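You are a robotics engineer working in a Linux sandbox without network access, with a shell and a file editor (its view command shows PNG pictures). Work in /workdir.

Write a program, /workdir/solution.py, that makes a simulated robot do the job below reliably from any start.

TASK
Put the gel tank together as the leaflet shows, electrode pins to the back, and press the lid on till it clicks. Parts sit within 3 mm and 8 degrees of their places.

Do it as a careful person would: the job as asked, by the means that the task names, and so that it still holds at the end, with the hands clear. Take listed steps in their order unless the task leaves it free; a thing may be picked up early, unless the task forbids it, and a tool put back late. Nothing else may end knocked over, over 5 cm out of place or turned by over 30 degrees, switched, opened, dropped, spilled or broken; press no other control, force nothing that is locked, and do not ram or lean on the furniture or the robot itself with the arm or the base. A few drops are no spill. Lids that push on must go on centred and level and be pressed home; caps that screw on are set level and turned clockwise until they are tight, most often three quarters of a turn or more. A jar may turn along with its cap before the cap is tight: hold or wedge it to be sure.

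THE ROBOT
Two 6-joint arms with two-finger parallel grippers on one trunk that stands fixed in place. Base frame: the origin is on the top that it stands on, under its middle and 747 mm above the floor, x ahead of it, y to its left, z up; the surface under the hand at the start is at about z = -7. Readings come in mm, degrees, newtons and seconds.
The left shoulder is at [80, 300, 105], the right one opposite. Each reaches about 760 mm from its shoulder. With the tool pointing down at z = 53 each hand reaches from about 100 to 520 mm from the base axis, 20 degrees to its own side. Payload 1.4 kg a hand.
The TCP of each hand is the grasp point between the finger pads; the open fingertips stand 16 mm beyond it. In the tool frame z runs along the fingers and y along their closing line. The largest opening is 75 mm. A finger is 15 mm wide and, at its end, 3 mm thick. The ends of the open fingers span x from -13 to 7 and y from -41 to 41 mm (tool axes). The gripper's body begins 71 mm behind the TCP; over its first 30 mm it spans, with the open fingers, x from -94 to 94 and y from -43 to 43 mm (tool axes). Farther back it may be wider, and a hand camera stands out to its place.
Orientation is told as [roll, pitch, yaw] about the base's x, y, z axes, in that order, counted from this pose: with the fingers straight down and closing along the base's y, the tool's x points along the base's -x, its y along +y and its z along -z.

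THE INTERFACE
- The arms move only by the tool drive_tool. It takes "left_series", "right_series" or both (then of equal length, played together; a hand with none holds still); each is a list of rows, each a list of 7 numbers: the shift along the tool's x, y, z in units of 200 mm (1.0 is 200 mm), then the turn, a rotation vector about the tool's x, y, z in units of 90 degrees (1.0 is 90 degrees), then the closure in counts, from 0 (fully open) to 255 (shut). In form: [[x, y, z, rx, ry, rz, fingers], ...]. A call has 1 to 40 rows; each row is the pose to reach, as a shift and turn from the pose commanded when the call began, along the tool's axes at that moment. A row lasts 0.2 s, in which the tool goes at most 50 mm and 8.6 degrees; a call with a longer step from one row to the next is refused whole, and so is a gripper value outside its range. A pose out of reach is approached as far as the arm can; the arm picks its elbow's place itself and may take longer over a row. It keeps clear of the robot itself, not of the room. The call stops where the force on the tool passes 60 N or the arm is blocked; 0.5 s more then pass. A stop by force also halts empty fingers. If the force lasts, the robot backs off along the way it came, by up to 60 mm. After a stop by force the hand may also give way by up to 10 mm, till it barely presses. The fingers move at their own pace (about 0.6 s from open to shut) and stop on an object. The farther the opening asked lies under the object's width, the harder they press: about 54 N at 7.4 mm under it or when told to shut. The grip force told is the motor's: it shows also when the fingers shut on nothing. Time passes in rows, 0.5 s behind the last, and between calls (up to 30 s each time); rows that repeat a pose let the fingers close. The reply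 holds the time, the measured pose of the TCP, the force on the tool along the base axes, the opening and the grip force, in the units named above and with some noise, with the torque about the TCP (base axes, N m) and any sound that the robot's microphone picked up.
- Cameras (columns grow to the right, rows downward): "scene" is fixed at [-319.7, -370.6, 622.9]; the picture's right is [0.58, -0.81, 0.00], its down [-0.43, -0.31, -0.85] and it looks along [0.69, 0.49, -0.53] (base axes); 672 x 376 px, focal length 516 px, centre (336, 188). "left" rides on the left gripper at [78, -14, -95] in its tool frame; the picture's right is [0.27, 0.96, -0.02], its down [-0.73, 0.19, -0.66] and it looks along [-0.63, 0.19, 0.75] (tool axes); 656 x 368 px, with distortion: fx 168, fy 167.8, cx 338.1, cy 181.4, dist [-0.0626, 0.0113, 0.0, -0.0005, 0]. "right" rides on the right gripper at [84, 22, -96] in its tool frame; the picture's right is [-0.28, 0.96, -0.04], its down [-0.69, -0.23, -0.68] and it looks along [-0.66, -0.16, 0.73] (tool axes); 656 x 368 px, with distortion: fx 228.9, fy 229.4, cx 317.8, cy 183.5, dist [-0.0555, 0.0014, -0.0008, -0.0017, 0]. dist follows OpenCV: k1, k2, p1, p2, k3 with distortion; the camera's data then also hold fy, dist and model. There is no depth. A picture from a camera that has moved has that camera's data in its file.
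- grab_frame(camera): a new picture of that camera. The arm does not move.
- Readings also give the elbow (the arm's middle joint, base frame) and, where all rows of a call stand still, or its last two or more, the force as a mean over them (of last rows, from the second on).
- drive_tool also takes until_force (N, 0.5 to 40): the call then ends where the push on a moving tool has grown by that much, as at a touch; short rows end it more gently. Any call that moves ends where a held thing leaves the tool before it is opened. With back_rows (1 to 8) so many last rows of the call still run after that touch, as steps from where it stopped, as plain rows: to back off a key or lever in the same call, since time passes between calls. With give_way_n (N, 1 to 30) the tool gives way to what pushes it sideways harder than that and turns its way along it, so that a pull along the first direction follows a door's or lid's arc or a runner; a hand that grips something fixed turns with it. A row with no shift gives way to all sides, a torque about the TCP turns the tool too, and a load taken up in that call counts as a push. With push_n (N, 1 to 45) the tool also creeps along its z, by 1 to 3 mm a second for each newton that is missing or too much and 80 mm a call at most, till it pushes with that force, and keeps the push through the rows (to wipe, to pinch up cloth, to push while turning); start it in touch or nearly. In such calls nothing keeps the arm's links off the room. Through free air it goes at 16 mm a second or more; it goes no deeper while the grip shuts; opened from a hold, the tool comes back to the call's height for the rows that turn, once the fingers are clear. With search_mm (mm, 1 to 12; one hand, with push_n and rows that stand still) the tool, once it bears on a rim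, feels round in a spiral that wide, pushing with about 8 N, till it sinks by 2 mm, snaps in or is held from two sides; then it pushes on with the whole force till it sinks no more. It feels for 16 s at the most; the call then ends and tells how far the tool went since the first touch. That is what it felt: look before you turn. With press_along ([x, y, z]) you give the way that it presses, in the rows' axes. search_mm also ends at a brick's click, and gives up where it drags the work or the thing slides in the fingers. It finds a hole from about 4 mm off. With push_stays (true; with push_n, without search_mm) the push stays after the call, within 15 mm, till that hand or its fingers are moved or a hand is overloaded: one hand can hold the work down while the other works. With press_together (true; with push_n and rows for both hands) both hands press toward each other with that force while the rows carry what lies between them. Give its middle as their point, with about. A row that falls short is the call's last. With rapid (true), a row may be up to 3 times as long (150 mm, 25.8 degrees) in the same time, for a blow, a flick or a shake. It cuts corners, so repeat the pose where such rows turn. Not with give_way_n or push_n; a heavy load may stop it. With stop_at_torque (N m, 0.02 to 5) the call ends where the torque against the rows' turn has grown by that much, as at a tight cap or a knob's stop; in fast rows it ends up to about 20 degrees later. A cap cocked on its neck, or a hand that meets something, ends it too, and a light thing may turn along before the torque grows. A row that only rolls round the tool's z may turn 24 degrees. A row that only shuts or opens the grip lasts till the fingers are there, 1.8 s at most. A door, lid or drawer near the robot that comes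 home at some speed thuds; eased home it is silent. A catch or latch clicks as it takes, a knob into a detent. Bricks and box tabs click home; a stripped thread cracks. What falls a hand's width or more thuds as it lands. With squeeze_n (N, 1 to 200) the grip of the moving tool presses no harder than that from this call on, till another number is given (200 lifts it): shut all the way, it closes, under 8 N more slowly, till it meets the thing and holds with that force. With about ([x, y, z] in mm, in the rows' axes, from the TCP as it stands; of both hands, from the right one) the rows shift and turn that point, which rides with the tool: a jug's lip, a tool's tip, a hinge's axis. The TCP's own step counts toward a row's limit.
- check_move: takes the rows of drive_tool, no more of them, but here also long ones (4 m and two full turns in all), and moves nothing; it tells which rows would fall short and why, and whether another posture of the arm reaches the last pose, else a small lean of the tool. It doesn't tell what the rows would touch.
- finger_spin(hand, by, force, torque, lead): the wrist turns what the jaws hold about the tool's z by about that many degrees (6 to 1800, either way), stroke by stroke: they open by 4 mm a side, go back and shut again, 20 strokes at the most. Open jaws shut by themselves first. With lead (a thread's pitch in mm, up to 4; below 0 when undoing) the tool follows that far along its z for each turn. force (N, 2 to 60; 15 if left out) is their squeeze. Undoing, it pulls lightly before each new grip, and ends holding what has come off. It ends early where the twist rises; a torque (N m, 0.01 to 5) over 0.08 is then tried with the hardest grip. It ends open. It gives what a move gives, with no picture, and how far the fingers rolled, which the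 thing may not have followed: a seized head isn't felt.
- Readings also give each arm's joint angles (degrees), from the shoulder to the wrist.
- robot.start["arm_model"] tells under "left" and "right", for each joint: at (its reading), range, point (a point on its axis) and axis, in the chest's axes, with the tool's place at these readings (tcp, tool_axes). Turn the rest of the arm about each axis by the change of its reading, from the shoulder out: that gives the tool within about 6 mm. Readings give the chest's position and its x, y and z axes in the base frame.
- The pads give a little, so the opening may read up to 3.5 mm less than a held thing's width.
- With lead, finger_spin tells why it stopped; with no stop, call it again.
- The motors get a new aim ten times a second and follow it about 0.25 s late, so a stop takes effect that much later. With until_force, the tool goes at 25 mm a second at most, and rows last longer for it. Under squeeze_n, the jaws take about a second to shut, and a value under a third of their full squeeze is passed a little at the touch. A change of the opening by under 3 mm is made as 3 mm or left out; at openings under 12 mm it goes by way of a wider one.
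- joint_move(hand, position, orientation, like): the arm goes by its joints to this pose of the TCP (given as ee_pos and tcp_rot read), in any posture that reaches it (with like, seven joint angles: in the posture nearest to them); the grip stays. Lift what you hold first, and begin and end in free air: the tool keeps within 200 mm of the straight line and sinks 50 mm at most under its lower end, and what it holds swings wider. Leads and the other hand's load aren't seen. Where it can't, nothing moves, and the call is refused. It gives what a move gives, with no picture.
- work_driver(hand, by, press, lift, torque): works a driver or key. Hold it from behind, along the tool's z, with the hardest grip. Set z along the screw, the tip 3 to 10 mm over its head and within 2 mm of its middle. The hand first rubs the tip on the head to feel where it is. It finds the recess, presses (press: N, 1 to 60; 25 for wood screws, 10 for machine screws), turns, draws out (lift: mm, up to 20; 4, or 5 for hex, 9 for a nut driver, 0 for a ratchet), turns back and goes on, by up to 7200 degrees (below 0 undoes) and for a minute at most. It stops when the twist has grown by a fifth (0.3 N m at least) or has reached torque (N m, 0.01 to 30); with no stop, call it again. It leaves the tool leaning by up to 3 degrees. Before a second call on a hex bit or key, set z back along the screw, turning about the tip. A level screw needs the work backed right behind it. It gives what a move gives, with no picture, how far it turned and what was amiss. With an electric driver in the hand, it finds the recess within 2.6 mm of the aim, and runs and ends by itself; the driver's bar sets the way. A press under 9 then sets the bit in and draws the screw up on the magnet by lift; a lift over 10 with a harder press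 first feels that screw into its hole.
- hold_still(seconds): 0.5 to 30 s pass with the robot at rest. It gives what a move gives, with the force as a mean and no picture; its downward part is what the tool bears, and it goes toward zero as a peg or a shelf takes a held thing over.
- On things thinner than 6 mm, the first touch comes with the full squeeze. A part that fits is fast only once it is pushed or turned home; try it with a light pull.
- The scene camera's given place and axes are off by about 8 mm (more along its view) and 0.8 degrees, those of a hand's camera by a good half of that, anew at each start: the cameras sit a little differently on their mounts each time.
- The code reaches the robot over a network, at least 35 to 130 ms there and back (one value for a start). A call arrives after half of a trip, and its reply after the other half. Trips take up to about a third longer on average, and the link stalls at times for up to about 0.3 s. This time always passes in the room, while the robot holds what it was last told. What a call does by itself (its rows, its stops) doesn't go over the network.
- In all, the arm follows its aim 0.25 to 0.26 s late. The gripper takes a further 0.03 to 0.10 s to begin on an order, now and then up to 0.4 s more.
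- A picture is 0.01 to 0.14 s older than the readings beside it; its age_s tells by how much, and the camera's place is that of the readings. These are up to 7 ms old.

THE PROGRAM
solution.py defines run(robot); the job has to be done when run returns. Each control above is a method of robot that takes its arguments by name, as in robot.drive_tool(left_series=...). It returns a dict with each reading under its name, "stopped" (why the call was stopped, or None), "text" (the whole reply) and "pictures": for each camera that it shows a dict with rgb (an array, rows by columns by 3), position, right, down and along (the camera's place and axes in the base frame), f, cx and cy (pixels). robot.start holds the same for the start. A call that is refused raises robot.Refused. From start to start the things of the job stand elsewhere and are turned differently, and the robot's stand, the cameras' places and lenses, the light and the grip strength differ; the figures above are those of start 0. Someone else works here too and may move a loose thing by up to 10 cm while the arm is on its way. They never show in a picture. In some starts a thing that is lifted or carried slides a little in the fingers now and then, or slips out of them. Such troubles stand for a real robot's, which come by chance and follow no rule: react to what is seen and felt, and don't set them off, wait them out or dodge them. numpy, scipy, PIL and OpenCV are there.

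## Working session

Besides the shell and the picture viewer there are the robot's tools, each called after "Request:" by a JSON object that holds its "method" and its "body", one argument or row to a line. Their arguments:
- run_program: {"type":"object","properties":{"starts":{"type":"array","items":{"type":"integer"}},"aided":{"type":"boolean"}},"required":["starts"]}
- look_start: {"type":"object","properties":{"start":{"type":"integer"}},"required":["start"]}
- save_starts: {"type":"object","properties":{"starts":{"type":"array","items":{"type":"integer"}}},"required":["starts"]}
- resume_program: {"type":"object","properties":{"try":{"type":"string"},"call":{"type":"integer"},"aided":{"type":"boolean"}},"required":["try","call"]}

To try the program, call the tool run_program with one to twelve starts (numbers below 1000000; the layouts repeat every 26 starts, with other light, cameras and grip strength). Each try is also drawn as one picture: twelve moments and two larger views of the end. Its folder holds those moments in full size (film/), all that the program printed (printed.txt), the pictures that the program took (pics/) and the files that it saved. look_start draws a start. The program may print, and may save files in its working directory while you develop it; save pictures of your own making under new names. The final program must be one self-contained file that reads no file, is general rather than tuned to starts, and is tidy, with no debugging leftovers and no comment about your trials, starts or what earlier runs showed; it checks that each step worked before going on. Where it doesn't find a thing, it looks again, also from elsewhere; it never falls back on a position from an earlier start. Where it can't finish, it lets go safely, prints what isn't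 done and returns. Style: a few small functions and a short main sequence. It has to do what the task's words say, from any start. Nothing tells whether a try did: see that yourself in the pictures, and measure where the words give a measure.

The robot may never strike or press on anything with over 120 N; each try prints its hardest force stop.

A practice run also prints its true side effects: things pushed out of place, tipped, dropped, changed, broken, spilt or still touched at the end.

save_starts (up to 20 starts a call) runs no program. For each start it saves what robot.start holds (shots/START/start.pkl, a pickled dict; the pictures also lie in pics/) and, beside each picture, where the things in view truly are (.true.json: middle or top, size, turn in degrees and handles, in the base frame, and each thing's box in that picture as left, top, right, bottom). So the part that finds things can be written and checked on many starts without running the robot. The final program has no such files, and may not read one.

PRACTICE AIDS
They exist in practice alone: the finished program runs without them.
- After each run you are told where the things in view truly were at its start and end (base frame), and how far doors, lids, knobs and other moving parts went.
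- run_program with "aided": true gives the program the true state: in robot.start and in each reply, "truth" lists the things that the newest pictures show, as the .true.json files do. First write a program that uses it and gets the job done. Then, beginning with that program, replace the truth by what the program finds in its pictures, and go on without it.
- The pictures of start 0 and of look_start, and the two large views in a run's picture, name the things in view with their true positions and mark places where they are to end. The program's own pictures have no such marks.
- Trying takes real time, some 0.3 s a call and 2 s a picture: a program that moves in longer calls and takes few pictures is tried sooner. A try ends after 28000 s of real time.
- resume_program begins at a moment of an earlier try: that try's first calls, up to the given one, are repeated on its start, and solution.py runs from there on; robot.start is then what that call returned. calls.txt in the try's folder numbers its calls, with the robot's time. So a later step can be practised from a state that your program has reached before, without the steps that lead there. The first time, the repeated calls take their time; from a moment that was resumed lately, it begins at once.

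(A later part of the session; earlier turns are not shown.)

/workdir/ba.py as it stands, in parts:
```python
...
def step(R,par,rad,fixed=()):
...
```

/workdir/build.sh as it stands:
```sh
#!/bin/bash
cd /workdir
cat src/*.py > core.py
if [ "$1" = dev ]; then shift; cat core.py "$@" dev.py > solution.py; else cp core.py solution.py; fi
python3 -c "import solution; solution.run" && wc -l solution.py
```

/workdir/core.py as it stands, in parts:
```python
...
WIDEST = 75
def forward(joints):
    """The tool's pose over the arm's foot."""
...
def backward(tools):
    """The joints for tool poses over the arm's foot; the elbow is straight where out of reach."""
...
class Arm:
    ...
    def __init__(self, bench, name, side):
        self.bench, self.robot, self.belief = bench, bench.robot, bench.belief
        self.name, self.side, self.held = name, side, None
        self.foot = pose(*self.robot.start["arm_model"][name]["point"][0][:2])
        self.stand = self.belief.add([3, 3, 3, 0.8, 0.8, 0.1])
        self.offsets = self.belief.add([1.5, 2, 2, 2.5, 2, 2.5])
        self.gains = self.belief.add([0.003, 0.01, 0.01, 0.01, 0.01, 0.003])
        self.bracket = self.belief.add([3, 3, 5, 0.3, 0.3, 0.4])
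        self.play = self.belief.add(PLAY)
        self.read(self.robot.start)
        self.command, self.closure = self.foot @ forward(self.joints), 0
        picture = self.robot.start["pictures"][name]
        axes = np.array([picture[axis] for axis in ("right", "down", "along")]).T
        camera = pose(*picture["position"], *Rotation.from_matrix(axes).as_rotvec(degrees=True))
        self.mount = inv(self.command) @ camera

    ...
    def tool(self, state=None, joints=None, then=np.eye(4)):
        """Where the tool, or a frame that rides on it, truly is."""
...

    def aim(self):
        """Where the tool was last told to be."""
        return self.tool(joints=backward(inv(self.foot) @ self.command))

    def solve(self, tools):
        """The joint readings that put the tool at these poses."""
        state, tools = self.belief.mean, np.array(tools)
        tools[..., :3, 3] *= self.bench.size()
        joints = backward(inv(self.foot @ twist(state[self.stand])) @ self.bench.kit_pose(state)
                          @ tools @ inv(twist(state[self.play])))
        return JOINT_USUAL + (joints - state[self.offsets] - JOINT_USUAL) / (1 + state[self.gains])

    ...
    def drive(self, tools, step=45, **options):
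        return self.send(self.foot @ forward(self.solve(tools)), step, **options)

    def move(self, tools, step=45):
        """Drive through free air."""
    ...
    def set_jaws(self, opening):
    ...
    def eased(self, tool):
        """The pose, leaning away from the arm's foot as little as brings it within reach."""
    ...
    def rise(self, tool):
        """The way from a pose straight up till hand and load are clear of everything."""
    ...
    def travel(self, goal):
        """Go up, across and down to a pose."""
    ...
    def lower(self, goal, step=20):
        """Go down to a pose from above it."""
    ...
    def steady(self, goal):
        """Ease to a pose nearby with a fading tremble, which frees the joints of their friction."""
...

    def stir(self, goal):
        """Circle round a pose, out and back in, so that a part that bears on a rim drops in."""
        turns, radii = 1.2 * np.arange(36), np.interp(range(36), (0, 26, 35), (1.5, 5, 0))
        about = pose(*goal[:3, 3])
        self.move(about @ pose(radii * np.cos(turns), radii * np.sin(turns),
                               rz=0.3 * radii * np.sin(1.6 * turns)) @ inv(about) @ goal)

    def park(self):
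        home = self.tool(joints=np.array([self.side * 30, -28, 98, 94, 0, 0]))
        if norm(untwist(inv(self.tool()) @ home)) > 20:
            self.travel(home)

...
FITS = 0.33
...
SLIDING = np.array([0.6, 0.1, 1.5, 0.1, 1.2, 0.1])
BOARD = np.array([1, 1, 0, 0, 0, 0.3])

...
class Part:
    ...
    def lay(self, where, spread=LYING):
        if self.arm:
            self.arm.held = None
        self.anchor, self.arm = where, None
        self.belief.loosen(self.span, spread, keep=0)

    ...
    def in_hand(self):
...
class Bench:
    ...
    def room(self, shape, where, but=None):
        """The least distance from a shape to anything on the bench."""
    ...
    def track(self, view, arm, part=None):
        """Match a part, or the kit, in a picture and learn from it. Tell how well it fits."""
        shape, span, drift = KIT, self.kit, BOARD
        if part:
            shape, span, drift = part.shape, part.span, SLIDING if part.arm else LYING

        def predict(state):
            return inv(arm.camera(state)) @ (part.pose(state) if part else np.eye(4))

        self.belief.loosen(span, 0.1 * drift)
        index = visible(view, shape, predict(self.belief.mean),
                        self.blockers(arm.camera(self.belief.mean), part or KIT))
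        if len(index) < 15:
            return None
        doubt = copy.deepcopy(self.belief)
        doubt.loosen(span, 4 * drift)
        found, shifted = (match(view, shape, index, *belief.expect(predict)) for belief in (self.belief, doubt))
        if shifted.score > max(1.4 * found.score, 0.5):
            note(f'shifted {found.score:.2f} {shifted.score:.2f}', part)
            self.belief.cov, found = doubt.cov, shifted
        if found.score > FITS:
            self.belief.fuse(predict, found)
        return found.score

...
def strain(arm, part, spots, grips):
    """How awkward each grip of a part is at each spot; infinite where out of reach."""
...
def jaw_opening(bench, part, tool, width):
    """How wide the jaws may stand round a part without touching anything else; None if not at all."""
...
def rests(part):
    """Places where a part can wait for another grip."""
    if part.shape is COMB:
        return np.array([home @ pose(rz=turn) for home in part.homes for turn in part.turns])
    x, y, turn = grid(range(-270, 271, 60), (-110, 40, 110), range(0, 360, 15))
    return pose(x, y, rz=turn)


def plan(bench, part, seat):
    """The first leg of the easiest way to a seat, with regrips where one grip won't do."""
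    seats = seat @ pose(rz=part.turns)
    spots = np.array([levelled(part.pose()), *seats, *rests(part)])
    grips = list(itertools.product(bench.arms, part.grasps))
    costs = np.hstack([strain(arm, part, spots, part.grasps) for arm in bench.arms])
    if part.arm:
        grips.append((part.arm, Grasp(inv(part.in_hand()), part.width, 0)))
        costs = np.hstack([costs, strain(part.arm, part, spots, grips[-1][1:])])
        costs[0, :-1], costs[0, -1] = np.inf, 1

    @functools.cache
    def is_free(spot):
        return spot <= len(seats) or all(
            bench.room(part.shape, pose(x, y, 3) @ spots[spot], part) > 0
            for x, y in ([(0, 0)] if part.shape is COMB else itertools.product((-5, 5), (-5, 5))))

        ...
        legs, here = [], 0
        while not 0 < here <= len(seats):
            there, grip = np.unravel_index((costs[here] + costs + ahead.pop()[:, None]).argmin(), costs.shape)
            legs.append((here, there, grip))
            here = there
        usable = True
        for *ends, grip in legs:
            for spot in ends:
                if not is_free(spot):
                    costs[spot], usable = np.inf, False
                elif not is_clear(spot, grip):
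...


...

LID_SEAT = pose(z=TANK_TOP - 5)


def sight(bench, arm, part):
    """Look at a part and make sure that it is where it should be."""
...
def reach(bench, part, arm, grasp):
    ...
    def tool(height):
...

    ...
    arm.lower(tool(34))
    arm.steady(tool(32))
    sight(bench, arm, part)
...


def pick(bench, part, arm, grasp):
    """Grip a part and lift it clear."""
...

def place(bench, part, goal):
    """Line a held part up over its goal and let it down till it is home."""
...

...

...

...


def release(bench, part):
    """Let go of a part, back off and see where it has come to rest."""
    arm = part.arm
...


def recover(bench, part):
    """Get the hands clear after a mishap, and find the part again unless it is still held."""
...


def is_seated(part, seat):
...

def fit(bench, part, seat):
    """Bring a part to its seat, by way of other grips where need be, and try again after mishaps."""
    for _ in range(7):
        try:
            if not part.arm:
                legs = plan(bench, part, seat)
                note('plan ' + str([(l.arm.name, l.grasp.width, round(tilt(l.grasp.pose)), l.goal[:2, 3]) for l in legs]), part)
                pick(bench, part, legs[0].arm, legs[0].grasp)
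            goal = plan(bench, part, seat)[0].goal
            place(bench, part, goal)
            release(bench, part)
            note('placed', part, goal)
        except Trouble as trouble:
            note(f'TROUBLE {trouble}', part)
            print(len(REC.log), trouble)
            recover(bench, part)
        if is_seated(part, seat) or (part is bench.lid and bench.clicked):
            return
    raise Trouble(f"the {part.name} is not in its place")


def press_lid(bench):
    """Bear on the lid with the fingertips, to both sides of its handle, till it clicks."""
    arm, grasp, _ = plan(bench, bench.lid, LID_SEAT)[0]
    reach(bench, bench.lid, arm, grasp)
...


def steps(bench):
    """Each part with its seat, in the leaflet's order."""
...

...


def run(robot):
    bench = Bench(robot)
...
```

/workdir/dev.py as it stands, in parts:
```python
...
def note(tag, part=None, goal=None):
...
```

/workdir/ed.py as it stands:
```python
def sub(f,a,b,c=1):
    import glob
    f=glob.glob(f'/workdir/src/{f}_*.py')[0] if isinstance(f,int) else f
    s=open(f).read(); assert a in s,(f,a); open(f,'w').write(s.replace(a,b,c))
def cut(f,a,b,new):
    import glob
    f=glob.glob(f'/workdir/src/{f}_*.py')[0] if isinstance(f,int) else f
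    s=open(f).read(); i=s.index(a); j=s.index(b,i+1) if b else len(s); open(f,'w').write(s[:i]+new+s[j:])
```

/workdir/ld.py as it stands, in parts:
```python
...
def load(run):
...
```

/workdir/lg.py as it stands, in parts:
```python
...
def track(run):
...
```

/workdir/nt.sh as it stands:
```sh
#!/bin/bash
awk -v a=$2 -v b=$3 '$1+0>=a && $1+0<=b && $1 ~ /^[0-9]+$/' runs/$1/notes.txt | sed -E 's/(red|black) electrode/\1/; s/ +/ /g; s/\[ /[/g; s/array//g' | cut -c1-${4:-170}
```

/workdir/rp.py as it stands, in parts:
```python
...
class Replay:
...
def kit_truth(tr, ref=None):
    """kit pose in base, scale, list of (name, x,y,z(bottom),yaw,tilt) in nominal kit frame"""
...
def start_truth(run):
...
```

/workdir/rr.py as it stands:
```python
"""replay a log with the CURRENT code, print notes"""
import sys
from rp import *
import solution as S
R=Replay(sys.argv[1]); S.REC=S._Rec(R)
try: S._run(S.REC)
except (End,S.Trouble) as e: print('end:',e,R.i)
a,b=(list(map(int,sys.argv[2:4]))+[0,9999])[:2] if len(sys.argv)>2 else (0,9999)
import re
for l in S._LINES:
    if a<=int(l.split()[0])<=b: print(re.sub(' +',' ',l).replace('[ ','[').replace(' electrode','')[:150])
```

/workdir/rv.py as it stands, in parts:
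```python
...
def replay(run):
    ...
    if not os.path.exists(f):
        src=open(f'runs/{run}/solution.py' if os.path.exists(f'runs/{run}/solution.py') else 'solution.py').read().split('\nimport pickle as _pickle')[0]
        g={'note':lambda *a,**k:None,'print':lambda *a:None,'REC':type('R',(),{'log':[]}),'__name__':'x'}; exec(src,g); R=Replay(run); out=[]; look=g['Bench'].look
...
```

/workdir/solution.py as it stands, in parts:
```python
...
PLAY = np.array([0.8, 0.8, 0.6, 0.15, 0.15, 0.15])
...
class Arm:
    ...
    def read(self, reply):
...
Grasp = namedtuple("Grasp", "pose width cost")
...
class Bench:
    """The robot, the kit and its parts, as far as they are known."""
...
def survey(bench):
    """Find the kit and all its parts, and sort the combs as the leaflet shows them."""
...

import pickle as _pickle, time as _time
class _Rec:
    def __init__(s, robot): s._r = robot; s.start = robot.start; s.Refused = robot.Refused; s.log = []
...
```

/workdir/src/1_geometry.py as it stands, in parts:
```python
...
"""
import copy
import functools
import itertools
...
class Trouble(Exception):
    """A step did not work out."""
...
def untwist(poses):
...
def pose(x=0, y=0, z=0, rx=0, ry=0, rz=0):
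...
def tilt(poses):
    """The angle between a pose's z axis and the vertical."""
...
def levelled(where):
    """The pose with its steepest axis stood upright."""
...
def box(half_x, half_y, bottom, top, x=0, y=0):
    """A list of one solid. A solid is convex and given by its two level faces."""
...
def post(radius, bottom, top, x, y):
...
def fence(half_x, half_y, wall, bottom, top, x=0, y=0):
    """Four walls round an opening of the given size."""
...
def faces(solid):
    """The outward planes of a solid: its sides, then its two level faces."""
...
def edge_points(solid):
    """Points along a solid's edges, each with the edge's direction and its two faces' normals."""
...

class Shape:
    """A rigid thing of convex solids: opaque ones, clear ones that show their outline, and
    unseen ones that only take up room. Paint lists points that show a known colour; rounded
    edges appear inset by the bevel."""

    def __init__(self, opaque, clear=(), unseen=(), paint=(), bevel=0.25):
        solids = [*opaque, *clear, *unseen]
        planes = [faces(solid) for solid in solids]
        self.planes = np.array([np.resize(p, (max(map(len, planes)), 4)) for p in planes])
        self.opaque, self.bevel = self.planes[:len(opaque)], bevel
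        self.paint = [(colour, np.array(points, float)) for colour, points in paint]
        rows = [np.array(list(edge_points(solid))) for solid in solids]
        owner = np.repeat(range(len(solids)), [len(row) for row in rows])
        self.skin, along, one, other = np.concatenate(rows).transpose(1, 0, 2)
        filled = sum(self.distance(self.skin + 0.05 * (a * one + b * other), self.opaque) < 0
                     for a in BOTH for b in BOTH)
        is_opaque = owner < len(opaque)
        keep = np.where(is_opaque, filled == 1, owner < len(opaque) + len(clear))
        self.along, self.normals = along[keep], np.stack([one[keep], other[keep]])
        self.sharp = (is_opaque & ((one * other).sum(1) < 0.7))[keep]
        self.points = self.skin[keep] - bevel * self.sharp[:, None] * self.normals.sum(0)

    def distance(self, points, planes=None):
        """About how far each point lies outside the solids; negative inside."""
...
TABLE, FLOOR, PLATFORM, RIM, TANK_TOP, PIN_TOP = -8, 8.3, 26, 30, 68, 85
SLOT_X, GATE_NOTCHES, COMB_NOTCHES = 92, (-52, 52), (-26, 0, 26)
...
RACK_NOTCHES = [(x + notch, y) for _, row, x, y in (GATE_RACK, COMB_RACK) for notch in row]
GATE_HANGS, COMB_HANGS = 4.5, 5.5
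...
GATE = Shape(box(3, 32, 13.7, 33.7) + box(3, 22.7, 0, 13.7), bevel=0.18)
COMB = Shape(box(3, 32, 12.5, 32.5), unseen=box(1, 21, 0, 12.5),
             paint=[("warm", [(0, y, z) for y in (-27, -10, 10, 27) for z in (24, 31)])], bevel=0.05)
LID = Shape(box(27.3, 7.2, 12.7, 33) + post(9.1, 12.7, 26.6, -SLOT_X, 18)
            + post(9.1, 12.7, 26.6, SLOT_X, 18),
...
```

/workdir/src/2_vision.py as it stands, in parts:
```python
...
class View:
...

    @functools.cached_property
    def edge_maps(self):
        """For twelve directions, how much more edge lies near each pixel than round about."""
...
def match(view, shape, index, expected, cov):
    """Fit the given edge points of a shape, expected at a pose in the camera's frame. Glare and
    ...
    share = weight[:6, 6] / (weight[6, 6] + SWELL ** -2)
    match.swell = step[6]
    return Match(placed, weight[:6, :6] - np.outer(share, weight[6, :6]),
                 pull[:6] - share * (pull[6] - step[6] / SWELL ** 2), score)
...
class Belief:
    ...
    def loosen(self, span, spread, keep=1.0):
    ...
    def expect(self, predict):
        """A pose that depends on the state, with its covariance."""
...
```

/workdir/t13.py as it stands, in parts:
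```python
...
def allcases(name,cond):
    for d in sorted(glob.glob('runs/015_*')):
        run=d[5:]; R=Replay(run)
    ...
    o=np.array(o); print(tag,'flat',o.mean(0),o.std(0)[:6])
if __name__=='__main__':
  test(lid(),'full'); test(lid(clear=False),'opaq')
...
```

```bash
cd /workdir && cat > t15.py <<'EOF'
from lg import *
from rv import replay
from collections import defaultdict
P=defaultdict(list)
for d in sorted(glob.glob('runs/015_*')):
    run=d[5:]; L={l['i']:l for l in replay(run)}; prev=None
    for i,n,k,C,M,r,kw in track(run):
        l=L.get(i+1)
        held=l and [p for p in l['parts'] if p[4]]
        if k==13 and held and abs(np.array(kw[n+'_series'])[0,3:6]).max()>0.005:
            e=np.r_[(M-C)[:3,3],untwist(M@inv(C))[3:]]
            if prev and prev[0]==i-2 and abs(prev[2]-C[2,3])<2: P[held[0][0][-4:]].append((prev[1],e))
            prev=(i,e,C[2,3])
for k,v in P.items():
    v=np.array(v); a,b=v[:,0],v[:,1]
    print(k,len(v),'mean',b.mean(0),'rms',np.sqrt((b*b).mean(0)),'gain',(a*b).sum(0)/(a*a).sum(0))
    for g in (.3,.6,.9): print('   ',g,np.sqrt(((b-g*a)**2).mean(0)))
EOF
python3 t15.py
```

```text
rode 49 mean [-0.36  0.04 -1.23  0.    0.17 -0.01] rms [0.65 0.52 1.52 0.2  0.21 0.08] gain [0.63 0.6  1.05 0.78 0.81 0.11]
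    0.3 [0.54 0.43 1.17 0.16 0.15 0.08]
    0.6 [0.5  0.4  0.86 0.13 0.11 0.09]
    0.9 [0.53 0.43 0.65 0.13 0.1  0.1 ]
tray 15 mean [-0.47  0.13 -1.86  0.23  0.21 -0.  ] rms [0.64 0.51 2.14 0.26 0.23 0.08] gain [0.67 0.33 0.89 0.96 0.88 0.1 ]
    0.3 [0.52 0.46 1.66 0.2  0.17 0.08]
    0.6 [0.45 0.49 1.29 0.15 0.11 0.09]
    0.9 [0.48 0.61 1.14 0.12 0.09 0.11]
gate 22 mean [-0.35 -0.04 -0.66 -0.03  0.12  0.03] rms [0.59 0.65 1.02 0.15 0.16 0.1 ] gain [0.59 0.76 0.59 0.61 0.59 0.43]
    0.3 [0.47 0.53 0.85 0.12 0.14 0.1 ]
    0.6 [0.42 0.46 0.78 0.11 0.13 0.1 ]
    0.9 [0.48 0.46 0.85 0.12 0.14 0.1 ]
comb 59 mean [-0.2  -0.27 -0.48 -0.04 -0.31 -0.04] rms [0.77 0.73 1.03 0.24 0.82 0.12] gain [0.67 0.68 0.45 0.86 0.96 0.29]
    0.3 [0.62 0.58 0.95 0.19 0.62 0.11]
    0.6 [0.55 0.5  0.95 0.15 0.44 0.12]
    0.9 [0.58 0.53 1.03 0.14 0.35 0.13]
lid 36 mean [-1.8  -0.97 -6.77 -0.53  0.91  0.03] rms [2.07 1.56 7.27 0.85 1.   0.13] gain [0.98 0.94 1.02 0.99 1.01 0.35]
    0.3 [1.48 1.12 5.18 0.6  0.71 0.12]
    0.6 [0.94 0.73 3.13 0.36 0.42 0.12]
    0.9 [0.55 0.5  1.33 0.15 0.16 0.13]
```

```bash
cd /workdir
python3 - <<'EOF'
from ed import *
# lid: opaque only
cut(1,'LID = Shape(',None,'''LID = Shape(box(27.5, 7.3, 12.7, 32.8) + post(9.1, 12.7, 27, -SLOT_X, 18)
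            + post(9.1, 12.7, 27, SLOT_X, 18),
            unseen=box(120, 52.5, 7.7, 12.7) + fence(111, 44, 3, 0, 7.7),
            paint=[("blue", [(x, 0, z) for x in (-20, 0, 20) for z in (17, 27)]),
                   ("red", [(SLOT_X + x, 18 + y, 20) for x in (-4, 4) for y in (-4, 4)]),
                   ("black", [(x - SLOT_X, 18 + y, 20) for x in (-4, 4) for y in (-4, 4)])])


''')
cut(1,'class Shape:','    def distance','''class Shape:
    """A rigid thing of convex solids: opaque ones, and unseen ones that only take up room.
    Paint lists points that show a known colour; rounded edges appear inset by the bevel."""

    def __init__(self, opaque, unseen=(), paint=(), bevel=0.25):
        solids = [*opaque, *unseen]
        planes = [faces(solid) for solid in solids]
        self.planes = np.array([np.resize(p, (max(map(len, planes)), 4)) for p in planes])
        self.opaque, self.bevel = self.planes[:len(opaque)], bevel
        self.paint = [(colour, np.array(points, float)) for colour, points in paint]
        rows = [np.array(list(edge_points(solid))) for solid in solids]
        self.skin = np.concatenate(rows)[:, 0]
        points, along, one, other = np.concatenate(rows[:len(opaque)]).transpose(1, 0, 2)
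        keep = 1 == sum(self.distance(points + 0.05 * (a * one + b * other), self.opaque) < 0
                        for a in BOTH for b in BOTH)
        self.along, self.normals = along[keep], np.stack([one[keep], other[keep]])
        self.sharp = (one * other).sum(1)[keep] < 0.7
        self.points = points[keep] - bevel * self.sharp[:, None] * self.normals.sum(0)

''')
sub(2,'    match.swell = step[6]\n','')
# sag
sub(3,'self.name, self.side, self.held = name, side, None','self.name, self.side, self.held, self.sag = name, side, None, 0')
cut(3,'    def aim(self):','    def solve','''    def aim(self):
        """Where the last command should have brought the tool."""
        return self.tool(joints=backward(inv(self.foot) @ self.command) - self.sag)

''')
sub(3,'forward(self.solve(tools)), step, **options)','forward(self.solve(tools) + self.sag), step, **options)')
cut(3,'    def stir(self','    def park','''    def hover(self, goal):
        """Come to rest at a pose in free air, and learn how far the joints sag there."""
        self.steady(goal)
        self.sag += 0.75 * (self.solve(goal) - self.joints)

''')
sub(4,'            self.arm.held = None\n','            self.arm.held, self.arm.sag = None, 0\n')
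sub(4,'BOARD = np.array','KNOCKED = np.array([3, 3, 3, 5, 5, 5])\nBOARD = np.array')
cut(4,'        doubt = copy.deepcopy','        if found.score > FITS','''        found = match(view, shape, index, *self.belief.expect(predict))
        for spread in [4 * drift, KNOCKED] if part else [4 * drift]:
            doubt = copy.deepcopy(self.belief)
            doubt.loosen(span, spread)
            shifted = match(view, shape, index, *doubt.expect(predict))
            if shifted.score > max(1.4 * found.score, 0.5):
                note(f'shifted {spread[-1]} {found.score:.2f} {shifted.score:.2f}', part)
                self.belief.cov, found = doubt.cov, shifted
''')
sub(7,'LID_SEAT = pose(z=TANK_TOP - 5)\n','''LID_SEAT = pose(z=TANK_TOP - 5.5)
TAPS = [(0, 0), (0, 0), (0, 2), (0, -2), (1.5, 0), (-1.5, 0), (0, 4), (0, -4),
        (2, 2.5), (-2, -2.5), (2, -2.5), (-2, 2.5)]
''')
sub(7,'arm.steady(tool(32))','arm.hover(tool(32))')
cut(7,'def place(','def recover','''def line_up(bench, part, goal):
    """Bring a held part to a pose in free air nearby, under the camera's eye."""
    for _ in range(4):
        part.arm.hover(goal @ inv(part.in_hand()))
        sight(bench, part.arm, part)
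        if norm(untwist(inv(goal) @ part.pose()) * [1, 1, 0.3, 0.5, 0.5, 0.5]) < 0.8:
            return


def let_down(part, goal, start):
    """Ease a held part down from a height. Return the height at which it sticks; 0 once home."""
    for height in np.arange(start - 10, -11, -8).clip(-3):
        part.arm.steady(pose(z=height) @ goal @ inv(part.in_hand()))
        note(f'down {height:.0f}', part, goal)
        above = (part.pose() - goal)[2, 3]
        if above > max(height, 0) + min(0.6 * part.depth, 4):
            return min(above, part.depth)
    return 0


def place(bench, part, goal):
    """Carry a part to its goal and let it down; where it sticks, lift it and try a little aside."""
    arm, height = part.arm, part.depth
    arm.travel(arm.rise(goal @ inv(part.in_hand()))[-1])
    sight(bench, arm, part)
    arm.lower(pose(z=height + 8) @ goal @ inv(part.in_hand()))
    sight(bench, arm, part)
    for aside in TAPS:
        line_up(bench, part, pose(*aside, height + 5) @ goal)
        height = let_down(part, pose(*aside) @ goal, height + 5)
        if not height:
            return
        print(len(REC.log), f'{part.name} stuck {height:.0f} {aside}')
    raise Trouble(f"the {part.name} did not go in")


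def release(bench, part, goal):
    """Let go of a part, back off and see where it has come to rest."""
    arm = part.arm
    arm.set_jaws(jaw_opening(bench, part, arm.tool(), part.width) or part.width + 7)
    part.lay(pose(z=(goal - part.pose())[2, 3]) @ levelled(part.pose()))
    arm.move([arm.eased(pose(z=height) @ arm.tool()) for height in (15, 30)], 8)
    arm.move(arm.rise(arm.aim()))
    arm.set_jaws(WIDEST)
    if part.shape in (GATE, COMB):
        bench.belief.loosen(bench.tray.span, [0.5, 0.5, 0, 0, 0, 0.5])
        sight(bench, arm, bench.tray)
    sight(bench, arm, part)


''')
EOF
./build.sh dev && cat t7.py && for r in 015_start16; do python3 rr.py $r 0 130 | cut -c1-150; done
```

```text
1332 solution.py
import sys
from rp import *
import solution as S
R=Replay(sys.argv[1]); S.REC=S._Rec(R)
conf=S.confirm
def spy(bench,part,views,where,spread):
    w,f=conf(bench,part,views,where,spread)
    if part.name==sys.argv[2]:
        print(R.i,part.name,untwist(where)[[0,1,2,5]],'like %.2f'%S.likeness(views,part.shape,where[None],150)[0],untwist(w),'fit %.2f'%f,'kit %.1f'%gap(part.shape,w,KIT,np.eye(4)))
        global V; V=views
    return w,f
S.confirm=spy
try: S.survey(S.Bench(S.REC))
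except (End,S.Trouble) as e: print('end:',e,R.i)
mont([overlay(v,[],1) for v in V],3,'v/a.png',1)
end: diverged at 85: drive_tool vs grab_frame 85
 62 plan [('right', 11, 0, array([92.0, 0.0]))] red sc 0 at [153.7 83.9 -0.3 0.2 -0.4 8.5] op 74.9 F [-4.8 0.2 -3.9]
 64 sight k0.73 red sc 0.7 at [154.3 84.2 -0.4 0.3 -1.0 8.1] op 74.9 F [-3.8 -1.1 -1.5]
 68 sight k0.75 red sc 0.69 at [153.8 84.4 -0.4 0.4 -0.6 8.3] op 28.6 F [2.4 -0.8 -0.1]
 70 pregrip [1.6 0.4 -0.2 -0.2 0.2 0.1]
 71 sight k0.75 red sc 0.67 at [153.5 84.4 -0.6 0.5 -0.3 8.3] op 28.6 F [0.7 0.0 1.2]
 73 sight k0.77 red sc 0.73 at [152.8 83.6 -0.7 -0.1 0.4 8.4] op 9.6 F [0.8 0.3 0.8] hand [0.0 -0.0 -0.1 -0.3 0.6 0.1]
 76 sight k0.75 red sc 0.69 at [152.9 85.0 98.3 0.6 0.3 8.4] op 9.6 F [-6.8 -2.9 -4.1] hand [-0.3 -0.1 -0.1 0.1 0.1 0.1]
 78 sight k0.68 red sc 0.67 at [94.7 1.3 95.6 -0.6 -0.2 0.3] op 9.6 F [2.0 1.9 -0.2] hand [-0.3 -0.1 -0.2 -0.0 -0.0 0.1]
 80 sight k0.70 red sc 0.57 at [92.0 2.2 36.2 0.0 0.1 0.3] op 9.6 F [1.2 0.8 0.6] hand [-0.4 -0.1 -0.2 -0.0 -0.0 0.1]
 82 sight k0.70 red sc 0.61 at [90.3 0.1 33.5 0.1 -0.2 0.1] op 9.6 F [-1.8 0.1 -0.9] hand [-0.4 -0.1 -0.3 -0.0 -0.1 0.1]
 84 sight k0.69 red sc 0.59 at [92.5 0.4 32.1 -0.2 -0.3 -0.1] op 9.6 F [1.4 0.6 -0.2] hand [-0.4 -0.1 -0.3 0.0 -0.1 0.2]
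```

```bash
cd /workdir && cat > ev.py <<'EOF'
"""event replay: old control flow, CURRENT vision"""
import sys,os
from rp import *
def events(run):
    f=f'v/{run}.ev.pkl'
    if not os.path.exists(f):
        src=open(f'runs/{run}/solution.py').read().split('\nimport pickle as _pickle')[0]
        g={'note':lambda *a,**k:None,'print':lambda *a:None,'REC':type('R',(),{'log':[]}),'__name__':'x'}; exec(src,g); R=Replay(run); out=[]; B=[]
        look,hold,lay,init,sur=g['Bench'].look,g['Part'].hold,g['Part'].lay,g['Bench'].__init__,g['survey']
        def i2(b,r): init(b,r); B.append(b)
        def l2(b,arm,*parts):
            v=look(b,arm,*parts); out.append((R.i,'look',b.arms.index(arm),[b.parts.index(p) for p in parts],[(p.score,p.pose(),p.belief.mean[p.span].copy()) for p in parts])); return v
        def h2(p,arm,grasp): hold(p,arm,grasp); out.append((R.i,'hold',B[0].parts.index(p),B[0].arms.index(arm),tuple(grasp)))
        def y2(p,w,*a): lay(p,w,*a); out.append((R.i,'lay',B[0].parts.index(p),w))
        def s2(b): sur(b); out.clear()
        g['Bench'].look,g['Part'].hold,g['Part'].lay,g['Bench'].__init__,g['survey']=l2,h2,y2,i2,s2
        try: g['run'](R)
        except (End,g['Trouble']) as e: print('end:',e,R.i)
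        pickle.dump(out,open(f,'wb'))
    return pickle.load(open(f,'rb'))
def play(run):
    E=events(run); R=Replay(run); core.note=lambda t,p=None,*a:print('   *',R.i,t,p and p.name); b=Bench(R); survey(b)
    for i,kind,*a in E:
        while R.i<i-(kind=='look'):
            n,kw,r=R.log[R.i]; R.i+=1
            if n!='drive_tool': continue
            arm=b.arms['right_series' in kw]; before=forward(arm.joints)
            for x in b.arms: x.read(r)
            keep=np.exp(-(norm(untwist(inv(before)@forward(arm.joints)))+8)/80); b.belief.loosen(arm.play,PLAY*np.sqrt(1-keep**2),keep)
        if kind=='hold': b.parts[a[0]].hold(b.arms[a[1]],Grasp(*a[2]))
        if kind=='lay': b.parts[a[0]].lay(a[1])
        if kind=='look':
            ps=[b.parts[k] for k in a[1]]; v=b.look(b.arms[a[0]],*ps)
            for p,old in zip(ps,a[2]): yield R.i,b,v,p,old
if __name__=='__main__':
    np.set_printoptions(precision=1,floatmode='fixed')
    for i,b,v,p,old in play(sys.argv[1]):
        if i>int(sys.argv[3]): break
        if i>=int(sys.argv[2]): print(i,p.name[:5],'H' if p.arm else '-','%.2f>%.2f'%(old[0] or 0,p.score or 0),untwist(p.pose()),'d',(p.pose()-old[1])[:3,3],p.belief.mean[p.span] if p.arm else '')
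EOF
cat > t16.py <<'EOF'
import sys
from rp import *
core.note=lambda *a:None
for run in sys.argv[1:]:
    run=run.replace('runs/',''); R=Replay(run); b=Bench(R)
    try: survey(b)
    except (End,Trouble) as e: print(run,'end',e)
    T=[t for t in kit_truth(start_truth(run))[2] if 'lid' in t[0]]
    print(run,R.i,b.lid.anchor is not None and untwist(b.lid.pose()),np.array(T[0][1:]) if T else None,flush=True)
EOF
(python3 t16.py runs/015_start{0,1,2,5,8,11} > v/o1.txt 2>&1 &) ; python3 t16.py runs/015_start{12,16,17,19,23,25}; sleep 5; cat v/o1.txt
```

```text
015_start12 62 [347.8   -8.11  -1.45   5.57   4.82  98.28] [349.1   -9.92  -1.64  98.     7.  ]
015_start16 62 [287.93   9.7   -0.3   -0.33   0.14 -93.15] [288.09   8.27  -0.13 -93.     0.  ]
015_start17 60 [314.58  -2.88  -0.1    1.     1.09  84.98] [314.96  -4.43   0.47  85.     0.  ]
015_start19 end diverged at 13: drive_tool vs grab_frame
015_start19 13 False [341.92  61.59  -2.75  93.     5.  ]
015_start23 60 [287.7    7.4   -0.12  -0.6    0.17 -90.63] [286.92  10.    -0.5  -90.     0.  ]
015_start25 62 [300.9  -15.07  -0.19  -1.05   0.86 -90.38] [300.8  -12.61   0.31 -90.     0.  ]
015_start0 60 [332.75  16.23   0.03  -0.65  -1.69 126.48] [331.38  18.79  -0.1  127.     0.  ]
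015_start1 60 [ 335.12   14.39    0.06   -0.63    1.73 -136.37] [ 334.74   17.68   -0.57 -136.      0.  ]
015_start2 60 [381.27  46.45  -3.23  -2.28   2.29 -40.33] [381.54  43.76  -3.11 -41.     4.  ]
015_start5 60 [313.26 -14.47   0.11  -0.91  -0.3  119.05] [312.3  -15.11   0.04 119.     0.  ]
015_start8 60 [292.16   2.42  -0.55  -0.56  -0.07 -89.44] [291.9    4.17   0.04 -89.     0.  ]
```

```bash
cd /workdir && (python3 ev.py 015_start8 0 700 > v/o8.txt 2>&1 &) ; python3 ev.py 015_start16 0 700 > v/o16.txt 2>&1; grep -E "tray +H|\*" v/o16.txt | cut -c1-140; sleep 20;  grep -E "comb|\*" v/o8.txt | head -60 | cut -c1-140
```

```text
   * 138 shifted 5 0.42 0.65 tray
138 tray H 0.40>0.65 [-356.8  139.6   -2.4   -7.1   -7.1   89.3] d [ 3.2 -0.9  0.9] [-0.2  1.8  0.3  9.1  0.0 -1.3]
144 tray H 0.39>0.66 [  0.3  -3.6 103.8  -6.4   0.0  -0.0] d [-0.8 -3.2  0.5] [-0.2  1.8  0.4  9.4  0.1 -1.4]
150 tray H 0.39>0.67 [ 1.0 -3.1 99.6 -6.4  0.3 -0.3] d [-0.9 -3.2  0.7] [-0.2  1.8  0.4  9.4  0.1 -1.3]
156 tray H 0.39>0.67 [  1.5  -2.6 100.4  -6.4   0.2  -0.2] d [-0.9 -3.2  0.8] [-0.2  1.8  0.4  9.4  0.2 -1.4]
162 tray H 0.40>0.67 [ 1.0 -2.9 99.4 -6.5  0.3 -0.2] d [-0.9 -3.2  0.9] [-0.2  1.8  0.4  9.4  0.2 -1.4]
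164 tray H 0.42>0.71 [-0.7 -3.6 34.4 -9.3  3.2 -0.4] d [-1.1 -2.0  1.7] [-0.2  1.8  0.5  9.4  0.2 -1.3]
166 tray H 0.40>0.71 [-1.9 -3.5 33.9 -8.9  2.8 -0.3] d [-1.1 -3.0  1.7] [-0.2  1.8  0.5  9.4  0.2 -1.3]
168 tray H 0.41>0.70 [-1.0 -3.4 33.7 -8.7  2.7 -0.3] d [-1.1 -3.2  1.9] [-0.2  1.7  0.5  9.3  0.2 -1.3]
170 tray H 0.40>0.67 [-0.5 -2.1 32.4 -8.0  1.9 -0.2] d [-1.2 -3.2  1.8] [-0.2  1.7  0.5  9.3  0.1 -1.3]
176 tray H 0.43>0.67 [  0.4  -1.5 100.6  -6.3   0.0  -0.3] d [-1.0 -3.1  1.4] [-0.1  1.7  0.5  9.3  0.1 -1.3]
178 tray H 0.41>0.66 [-1.1 -3.2 33.2 -8.4  2.4 -0.1] d [-1.1 -3.1  2.0] [-0.1  1.7  0.5  9.2 -0.0 -1.3]
180 tray H 0.42>0.69 [-1.4 -3.5 34.4 -8.4  2.2 -0.2] d [-1.1 -3.2  2.0] [-0.1  1.7  0.5  9.2 -0.1 -1.3]
182 tray H 0.40>0.65 [-0.7 -2.7 32.0 -8.0  1.7 -0.3] d [-1.2 -3.1  2.1] [-0.0  1.7  0.5  9.2 -0.2 -1.3]
189 tray H 0.43>0.65 [ 0.3 -1.2 98.5 -6.4 -0.1 -0.5] d [-0.9 -3.0  1.7] [-0.0  1.7  0.5  9.2 -0.3 -1.3]
191 tray H 0.40>0.64 [-1.6 -3.0 34.4 -8.1  2.0 -0.3] d [-1.0 -3.0  2.2] [ 0.0  1.7  0.6  9.1 -0.5 -1.3]
193 tray H 0.43>0.66 [-1.2 -4.6 34.8 -8.2  1.9 -0.2] d [-1.0 -3.2  2.3] [ 0.0  1.7  0.6  9.1 -0.5 -1.2]
195 tray H 0.42>0.64 [-0.8 -3.6 35.6 -7.9  1.7 -0.2] d [-1.0 -3.1  2.4] [ 0.0  1.6  0.6  9.0 -0.6 -1.2]
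197 tray H 0.43>0.65 [-0.7 -1.8 31.4 -7.5  1.3 -0.2] d [-1.0 -3.2  2.5] [ 0.1  1.6  0.6  9.0 -0.6 -1.2]
end: the comb is not in its place 407
   * 237 shifted 0.4 0.31 0.65 gate
254 comb - 0.63>0.71 [-303.4  -28.5    4.1   -0.6   -0.1 -179.6] d [-0.4  1.0 -0.6] 
258 comb - 0.70>0.83 [-303.3  -28.4    4.3   -0.2   -0.4 -179.9] d [-0.5  1.1 -0.7] 
261 comb - 0.69>0.78 [-303.3  -28.5    4.6    0.0   -0.5 -180.0] d [-0.6  1.1 -0.7] 
263 comb H 0.64>0.73 [-303.3  -28.4    5.1   -0.2   -0.4 -179.9] d [-0.2  1.7 -0.7] [-0.1  0.2 -0.3  0.0 -0.0 -0.1]
266 comb H 0.63>0.66 [-302.9  -28.1   94.3   -0.1    1.6  180.0] d [-0.3  1.9 -0.8] [-0.1  0.2 -0.4  0.2  0.2 -0.1]
268 comb H 0.67>0.70 [ 24.7   1.4  98.4  -2.9  -2.4 179.8] d [-0.3  1.9 -0.7] [-0.1  0.2 -0.4  0.4  0.3 -0.2]
270 comb H 0.58>0.61 [  24.5    0.7   52.0   -0.9    0.3 -179.8] d [-0.4  2.2 -0.9] [-0.0  0.2 -0.5  0.4  0.3 -0.2]
272 comb H 0.61>0.63 [  25.2    0.9   57.2   -0.3    1.1 -179.9] d [-0.4  2.3 -0.9] [-0.0  0.2 -0.5  0.4  0.3 -0.2]
282 comb - 0.61>0.64 [27.0 -0.1 32.5  0.2 -0.2  0.2] d [-0.1  0.3 -0.0] 
284 comb - 0.57>0.57 [-237.0  -28.7    3.8   -0.3    0.3   -0.3] d [-0.4  0.5 -0.5] 
288 comb - 0.69>0.68 [-237.0  -28.4    3.9   -0.2    0.0   -0.2] d [-0.5  0.5 -0.6] 
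291 comb - 0.67>0.69 [-237.0  -28.4    4.1   -0.1   -0.1   -0.1] d [-0.5  0.6 -0.6] 
293 comb H 0.57>0.66 [-237.0  -28.2    4.5    0.5   -0.3   -0.5] d [-0.1  1.0 -0.7] [-0.2  0.3 -0.2  0.2 -0.6  0.0]
296 comb H 0.56>0.61 [-237.2  -29.7   93.5    0.3   -0.1   -0.2] d [-0.1  1.1 -0.6] [-0.3  0.4 -0.3  0.1 -0.9 -0.1]
   * 298 shifted 0.4 0.43 0.76 comb
298 comb H 0.75>0.76 [ 0.1  2.6 95.1  3.8 -1.5  0.2] d [-0.3  1.8 -1.3] [ 0.5  0.5  3.8  0.0 -3.0 -0.2]
300 comb H 0.75>0.76 [ 2.6  0.2 60.8  1.0 -0.3  0.0] d [-0.4  2.4 -2.2] [ 0.5  0.5  3.9 -0.0 -2.8 -0.3]
   * 302 shifted 0.4 0.52 0.78 comb
302 comb H 0.74>0.78 [ 0.2  4.8 53.6  5.1 -0.0  0.3] d [-0.6  3.2 -3.5] [ 0.6  0.5  5.4  0.0 -7.9 -0.2]
304 comb H 0.65>0.69 [ 2.9  3.6 55.4  2.8 -0.1  0.2] d [-0.7  3.6 -4.6] [ 0.6  0.4  5.1 -0.1 -8.6 -0.1]
306 comb H 0.59>0.60 [-1.3  3.3 52.9  1.1 -0.3  0.2] d [-0.8  3.7 -5.0] [ 0.5  0.4  5.5 -0.1 -8.4  0.0]
309 comb H 0.66>0.66 [ 2.6  7.1 42.3  2.0 -1.0  0.1] d [-0.8  4.1 -5.4] [ 0.6  0.3  5.6 -0.2 -8.3  0.2]
316 comb H 0.55>0.51 [-301.7  -28.5   92.3    0.6    0.0   -0.2] d [-0.9  4.0 -5.3] [ 0.5  0.3  6.0 -0.1 -8.1  0.2]
318 comb H 0.64>0.61 [-304.3  -22.8   27.9    1.0   -0.1   -0.1] d [-0.9  4.3 -5.4] [ 0.7  0.2  5.9 -0.1 -7.8  0.2]
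320 comb H 0.64>0.65 [-302.9  -24.3   24.1    0.9   -0.4    0.2] d [-0.9  4.4 -5.6] [ 1.1  0.1  5.6 -0.1 -7.7  0.1]
322 comb H 0.68>0.67 [-302.2  -25.3   23.6    0.9   -0.4   -0.1] d [-0.9  4.4 -5.8] [ 1.5  0.1  5.4 -0.1 -7.6  0.1]
324 comb H 0.67>0.66 [-302.9  -24.3   23.6    0.8   -0.5   -0.0] d [-0.9  4.3 -5.9] [ 1.8  0.0  5.2 -0.1 -7.4 -0.0]
327 comb H 0.70>0.67 [-301.6  -24.0   17.0    1.4   -0.7   -0.0] d [-0.9  4.4 -5.9] [ 2.0  0.0  5.0 -0.1 -7.4 -0.1]
334 comb H 0.58>0.55 [-302.5  -26.0   92.7    0.8   -0.5   -0.0] d [-0.9  4.4 -6.0] [ 1.9  0.1  5.2  0.0 -7.3 -0.1]
336 comb H 0.67>0.67 [-304.3  -23.2   30.5    0.8   -0.5    0.1] d [-0.9  4.3 -6.1] [ 2.1  0.1  5.2  0.0 -7.3 -0.2]
338 comb H 0.72>0.71 [-303.2  -23.5   23.1    0.5   -0.7    0.3] d [-0.9  4.3 -6.2] [ 2.2  0.0  5.1  0.1 -7.2 -0.2]
340 comb H 0.72>0.72 [-303.0  -23.6   23.2    0.5   -0.7    0.3] d [-0.9  4.3 -6.3] [ 2.3  0.0  5.0  0.1 -7.2 -0.3]
342 comb H 0.72>0.73 [-303.9  -23.9   22.5    0.5   -0.6    0.5] d [-1.0  4.2 -6.4] [ 2.4  0.0  4.8  0.0 -7.2 -0.3]
345 comb H 0.72>0.75 [-302.0  -24.0   17.4    1.0   -1.0    0.1] d [-0.9  4.3 -6.4] [ 2.5 -0.0  4.6  0.0 -7.2 -0.4]
352 comb H 0.62>0.61 [-301.6  -26.9   91.0    0.6   -0.7    0.2] d [-1.0  4.3 -6.5] [ 2.4  0.0  4.8  0.0 -7.3 -0.3]
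354 comb H 0.70>0.70 [-302.0  -22.4   26.9    0.7   -0.8    0.2] d [-1.0  4.3 -6.6] [ 2.5  0.0  4.8  0.1 -7.2 -0.4]
356 comb H 0.70>0.72 [-304.0  -24.1   22.4    0.2   -0.6    0.6] d [-1.0  4.2 -6.6] [ 2.5  0.0  4.7  0.1 -7.2 -0.4]
358 comb H 0.70>0.72 [-302.8  -25.1   22.9    0.2   -0.7    0.3] d [-1.0  4.2 -6.6] [ 2.6 -0.0  4.6  0.1 -7.2 -0.4]
360 comb H 0.72>0.72 [-303.0  -24.8   22.6    0.1   -0.7    0.3] d [-1.0  4.2 -6.7] [ 2.7 -0.0  4.5  0.1 -7.3 -0.4]
363 comb H 0.71>0.73 [-302.6  -23.7   17.7    0.9   -1.0    0.4] d [-1.0  4.3 -6.7] [ 2.7 -0.0  4.4  0.1 -7.2 -0.5]
370 comb H 0.58>0.59 [-302.6  -27.0   91.3    0.9   -0.7    0.6] d [-1.0  4.3 -6.7] [ 2.7  0.0  4.5  0.1 -7.2 -0.5]
372 comb H 0.70>0.69 [-302.3  -22.4   28.8    0.8   -0.7    0.6] d [-1.0  4.3 -6.8] [ 2.7  0.0  4.5  0.1 -7.3 -0.5]
374 comb H 0.71>0.74 [-303.9  -24.0   22.3    0.2   -0.8    0.4] d [-1.0  4.2 -6.8] [ 2.7 -0.0  4.3  0.1 -7.3 -0.5]
376 comb H 0.66>0.68 [-302.2  -24.6   22.8    0.2   -0.8    0.4] d [-1.0  4.3 -6.8] [ 2.8 -0.0  4.3  0.1 -7.3 -0.5]
378 comb H 0.74>0.73 [-302.8  -23.6   22.3    0.3   -0.9    0.3] d [-1.0  4.3 -6.8] [ 2.9 -0.0  4.2  0.1 -7.3 -0.5]
381 comb H 0.71>0.74 [-302.9  -22.7   17.9    1.1   -0.9    0.3] d [-1.0  4.4 -6.8] [ 2.9 -0.0  4.1  0.1 -7.3 -0.5]
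388 comb H 0.56>0.55 [-303.1  -26.7   92.2    0.3   -0.6    0.2] d [-1.0  4.3 -6.9] [ 2.8 -0.0  4.2  0.1 -7.3 -0.5]
390 comb H 0.68>0.66 [-302.9  -22.6   28.3    0.3   -0.6    0.3] d [-1.0  4.3 -6.9] [ 2.9 -0.0  4.1  0.1 -7.2 -0.5]
392 comb H 0.68>0.70 [-304.2  -23.9   22.6    0.2   -0.9    0.5] d [-1.0  4.3 -6.9] [ 2.9 -0.0  4.1  0.1 -7.2 -0.6]
   * 394 shifted 0.4 0.45 0.74 comb
394 comb H 0.73>0.74 [-302.9  -21.7   20.7    6.7   -0.9    0.3] d [-1.0  4.5 -7.3] [  3.2  -0.0   6.1   0.2 -14.0  -0.6]
396 comb H 0.75>0.76 [-302.9  -24.4   22.4    0.9   -0.9    0.4] d [-1.0  3.7 -7.8] [  3.4  -0.1   5.7   0.2 -14.4  -0.6]
398 comb H 0.71>0.75 [-301.9  -23.9   20.5    1.3   -0.7    0.3] d [-1.0  3.8 -7.8] [  3.5  -0.1   5.4   0.2 -14.6  -0.6]
```

```bash
cd /workdir && python3 - <<'EOF'
from ed import *
cut(6,'def plan(','    seats = seat','''def is_free(bench, part, spot):
    """Whether a part can be set down at a resting place without touching anything."""
    return all(bench.room(part.shape, pose(x, y, 3) @ spot, part) > 0
               for x, y in ([(0, 0)] if part.shape is COMB else itertools.product((-5, 5), (-5, 5))))


def plan(bench, part, seat):
    """The legs of the easiest way to a seat, with regrips where one grip won't do."""
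''')
cut(6,'    def is_free(spot):','    @functools.cache\n    def is_clear','''    def is_open(spot):
        return spot <= len(seats) or is_free(bench, part, spots[spot])

''')
sub(6,'if not is_free(spot):','if not is_open(spot):')
sub(7,'            release(bench, part)\n','            release(bench, part, goal)\n')
cut(7,'def run(robot):',None,'''def withdraw(bench):
    """Set aside what is still held and take both hands away."""
    for part in [arm.held for arm in bench.arms if arm.held]:
        spots, grip = rests(part), Grasp(inv(part.in_hand()), part.width, 0)
        for spot in spots[np.argsort(strain(part.arm, part, spots, [grip])[:, 0])]:
            if is_free(bench, part, spot) and jaw_opening(bench, part, spot @ grip.pose, grip.width):
                part.arm.travel(pose(z=part.depth + 5) @ spot @ grip.pose)
                let_down(part, spot, part.depth + 5)
                break
        part.arm.set_jaws(WIDEST)
        part.lay(None)
    for arm in bench.arms:
        arm.park()


def run(robot):
    bench = Bench(robot)
    try:
        survey(bench)
        for part, seat in steps(bench):
            fit(bench, part, seat)
        close_lid(bench)
        print("clicked")
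    except (Trouble, robot.Refused) as trouble:
        print(f"The tank is not finished: {trouble}.")
    with contextlib.suppress(Trouble, robot.Refused):
        withdraw(bench)
''')
sub(7,'def steps(bench):','''def close_lid(bench):
    for _ in range(4):
        if not bench.clicked:
            try:
                press_lid(bench)
            except Trouble as trouble:
                print(len(REC.log), trouble)
                recover(bench, bench.lid)
                fit(bench, bench.lid, LID_SEAT)
    if not bench.clicked:
        raise Trouble("the lid did not click")


def steps(bench):''')
cut(7,'def fit(','def press_lid','''def fit(bench, part, seat):
    """Bring a part to its seat, by way of other grips where need be, and try again after mishaps."""
    part.homes = [*part.homes, seat]
    for _ in range(8):
        if is_seated(part, seat) or (part is bench.lid and bench.clicked and not part.arm):
            return
        try:
            if not part.arm:
                legs = plan(bench, part, seat)
                note('plan ' + str([(l.arm.name, l.grasp.width, round(tilt(l.grasp.pose)), l.goal[:2, 3]) for l in legs]), part)
                pick(bench, part, legs[0].arm, legs[0].grasp)
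            goal = plan(bench, part, seat)[0].goal
            place(bench, part, goal)
            release(bench, part, goal)
            note('placed', part, goal)
        except Trouble as trouble:
            note(f'TROUBLE {trouble}', part)
            print(len(REC.log), trouble)
            recover(bench, part)
    if not is_seated(part, seat):
        raise Trouble(f"the {part.name} is not in its place")


''')
sub(6,'''        return np.array([home @ pose(rz=turn) for home in part.homes for turn in part.turns])''','''        return np.array([pose(*notch, COMB_HANGS, rz=turn) for notch in RACK_NOTCHES for turn in part.turns])''')
sub(1,'import copy\n','import contextlib\nimport copy\n')
EOF
./build.sh dev; ./nt.sh 015_start12 60 130 150 | grep -B6 -A4 TROUBLE
```

```text
1368 solution.py
```

```bash
cd /workdir && grep -B8 -A3 TROUBLE runs/015_start12/notes.txt | cut -c1-260
```

```text
124 placed red electrode sc 0.71 at [ 0.6  0.0 -1.1  0.0  0.2  0.7] op 75.0 F [ 0.4  0.2 -0.5]
124 plan [('right', 56, 10, array([-92.0,   0.0]))] black electrode sc 0 at [175.4  85.2  -0.3   0.2  -0.0 179.5] op 75.0 F [ 0.4  0.2 -0.5]
126 sight k0.77 black electrode sc 0.81 at [ 175.3   85.7   -0.2   -0.0    0.1 -179.8] op 75.0 F [-1.4 -0.6 -1.1]
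130 sight k0.73 black electrode sc 0.79 at [ 175.3   85.8   -0.2    0.1    0.2 -179.5] op 75.0 F [ 1.8 -1.1  0.2]
132 pregrip [ 0.2 -0.6  0.4 -0.2 -0.0  0.1]
133 sight k0.72 black electrode sc 0.79 at [ 175.2   85.9   -0.1   -0.0    0.5 -179.4] op 75.0 F [1.0 0.7 1.6]
135 sight k0.71 black electrode sc 0.75 at [ 174.5   85.9    0.0   -0.6    0.5 -179.6] op 54.9 F [-1.2 -0.1  0.3] hand [ 0.5  0.1  0.1 -0.3  0.4 -0.0]
138 sight k0.79 black electrode sc 0.83 at [ 175.6   88.3   95.1    0.9    4.7 -179.7] op 54.9 F [-0.2  0.2 -1.6] hand [ 0.2 -0.1  0.2  0.0 -0.5  0.2]
139 TROUBLE the right arm was stopped: stopped in row 5 (right hand): the held thing left the tool; the commanded pose is now the measured one black electrode sc 0.83 at [  88.4   57.9   99.2   -1.2    2.8 -148.2] op 0.0 F [ 0.4  0.0 -0.5] hand [ 0.2 -0.1  0.2
151 refound black electrode sc 0.83 at [ 120.7   99.3   -0.2   -0.3    0.1 -161.4] op 74.7 F [1.1 0.2 1.1]
151 plan [('right', 56, 10, array([-92.0,   0.0]))] black electrode sc 0.83 at [ 120.7   99.3   -0.2   -0.3    0.1 -161.4] op 74.7 F [1.1 0.2 1.1]
153 sight k0.78 black electrode sc 0.81 at [ 121.0   99.6   -0.2    0.2    0.1 -160.9] op 74.7 F [0.9 0.4 0.3]
```

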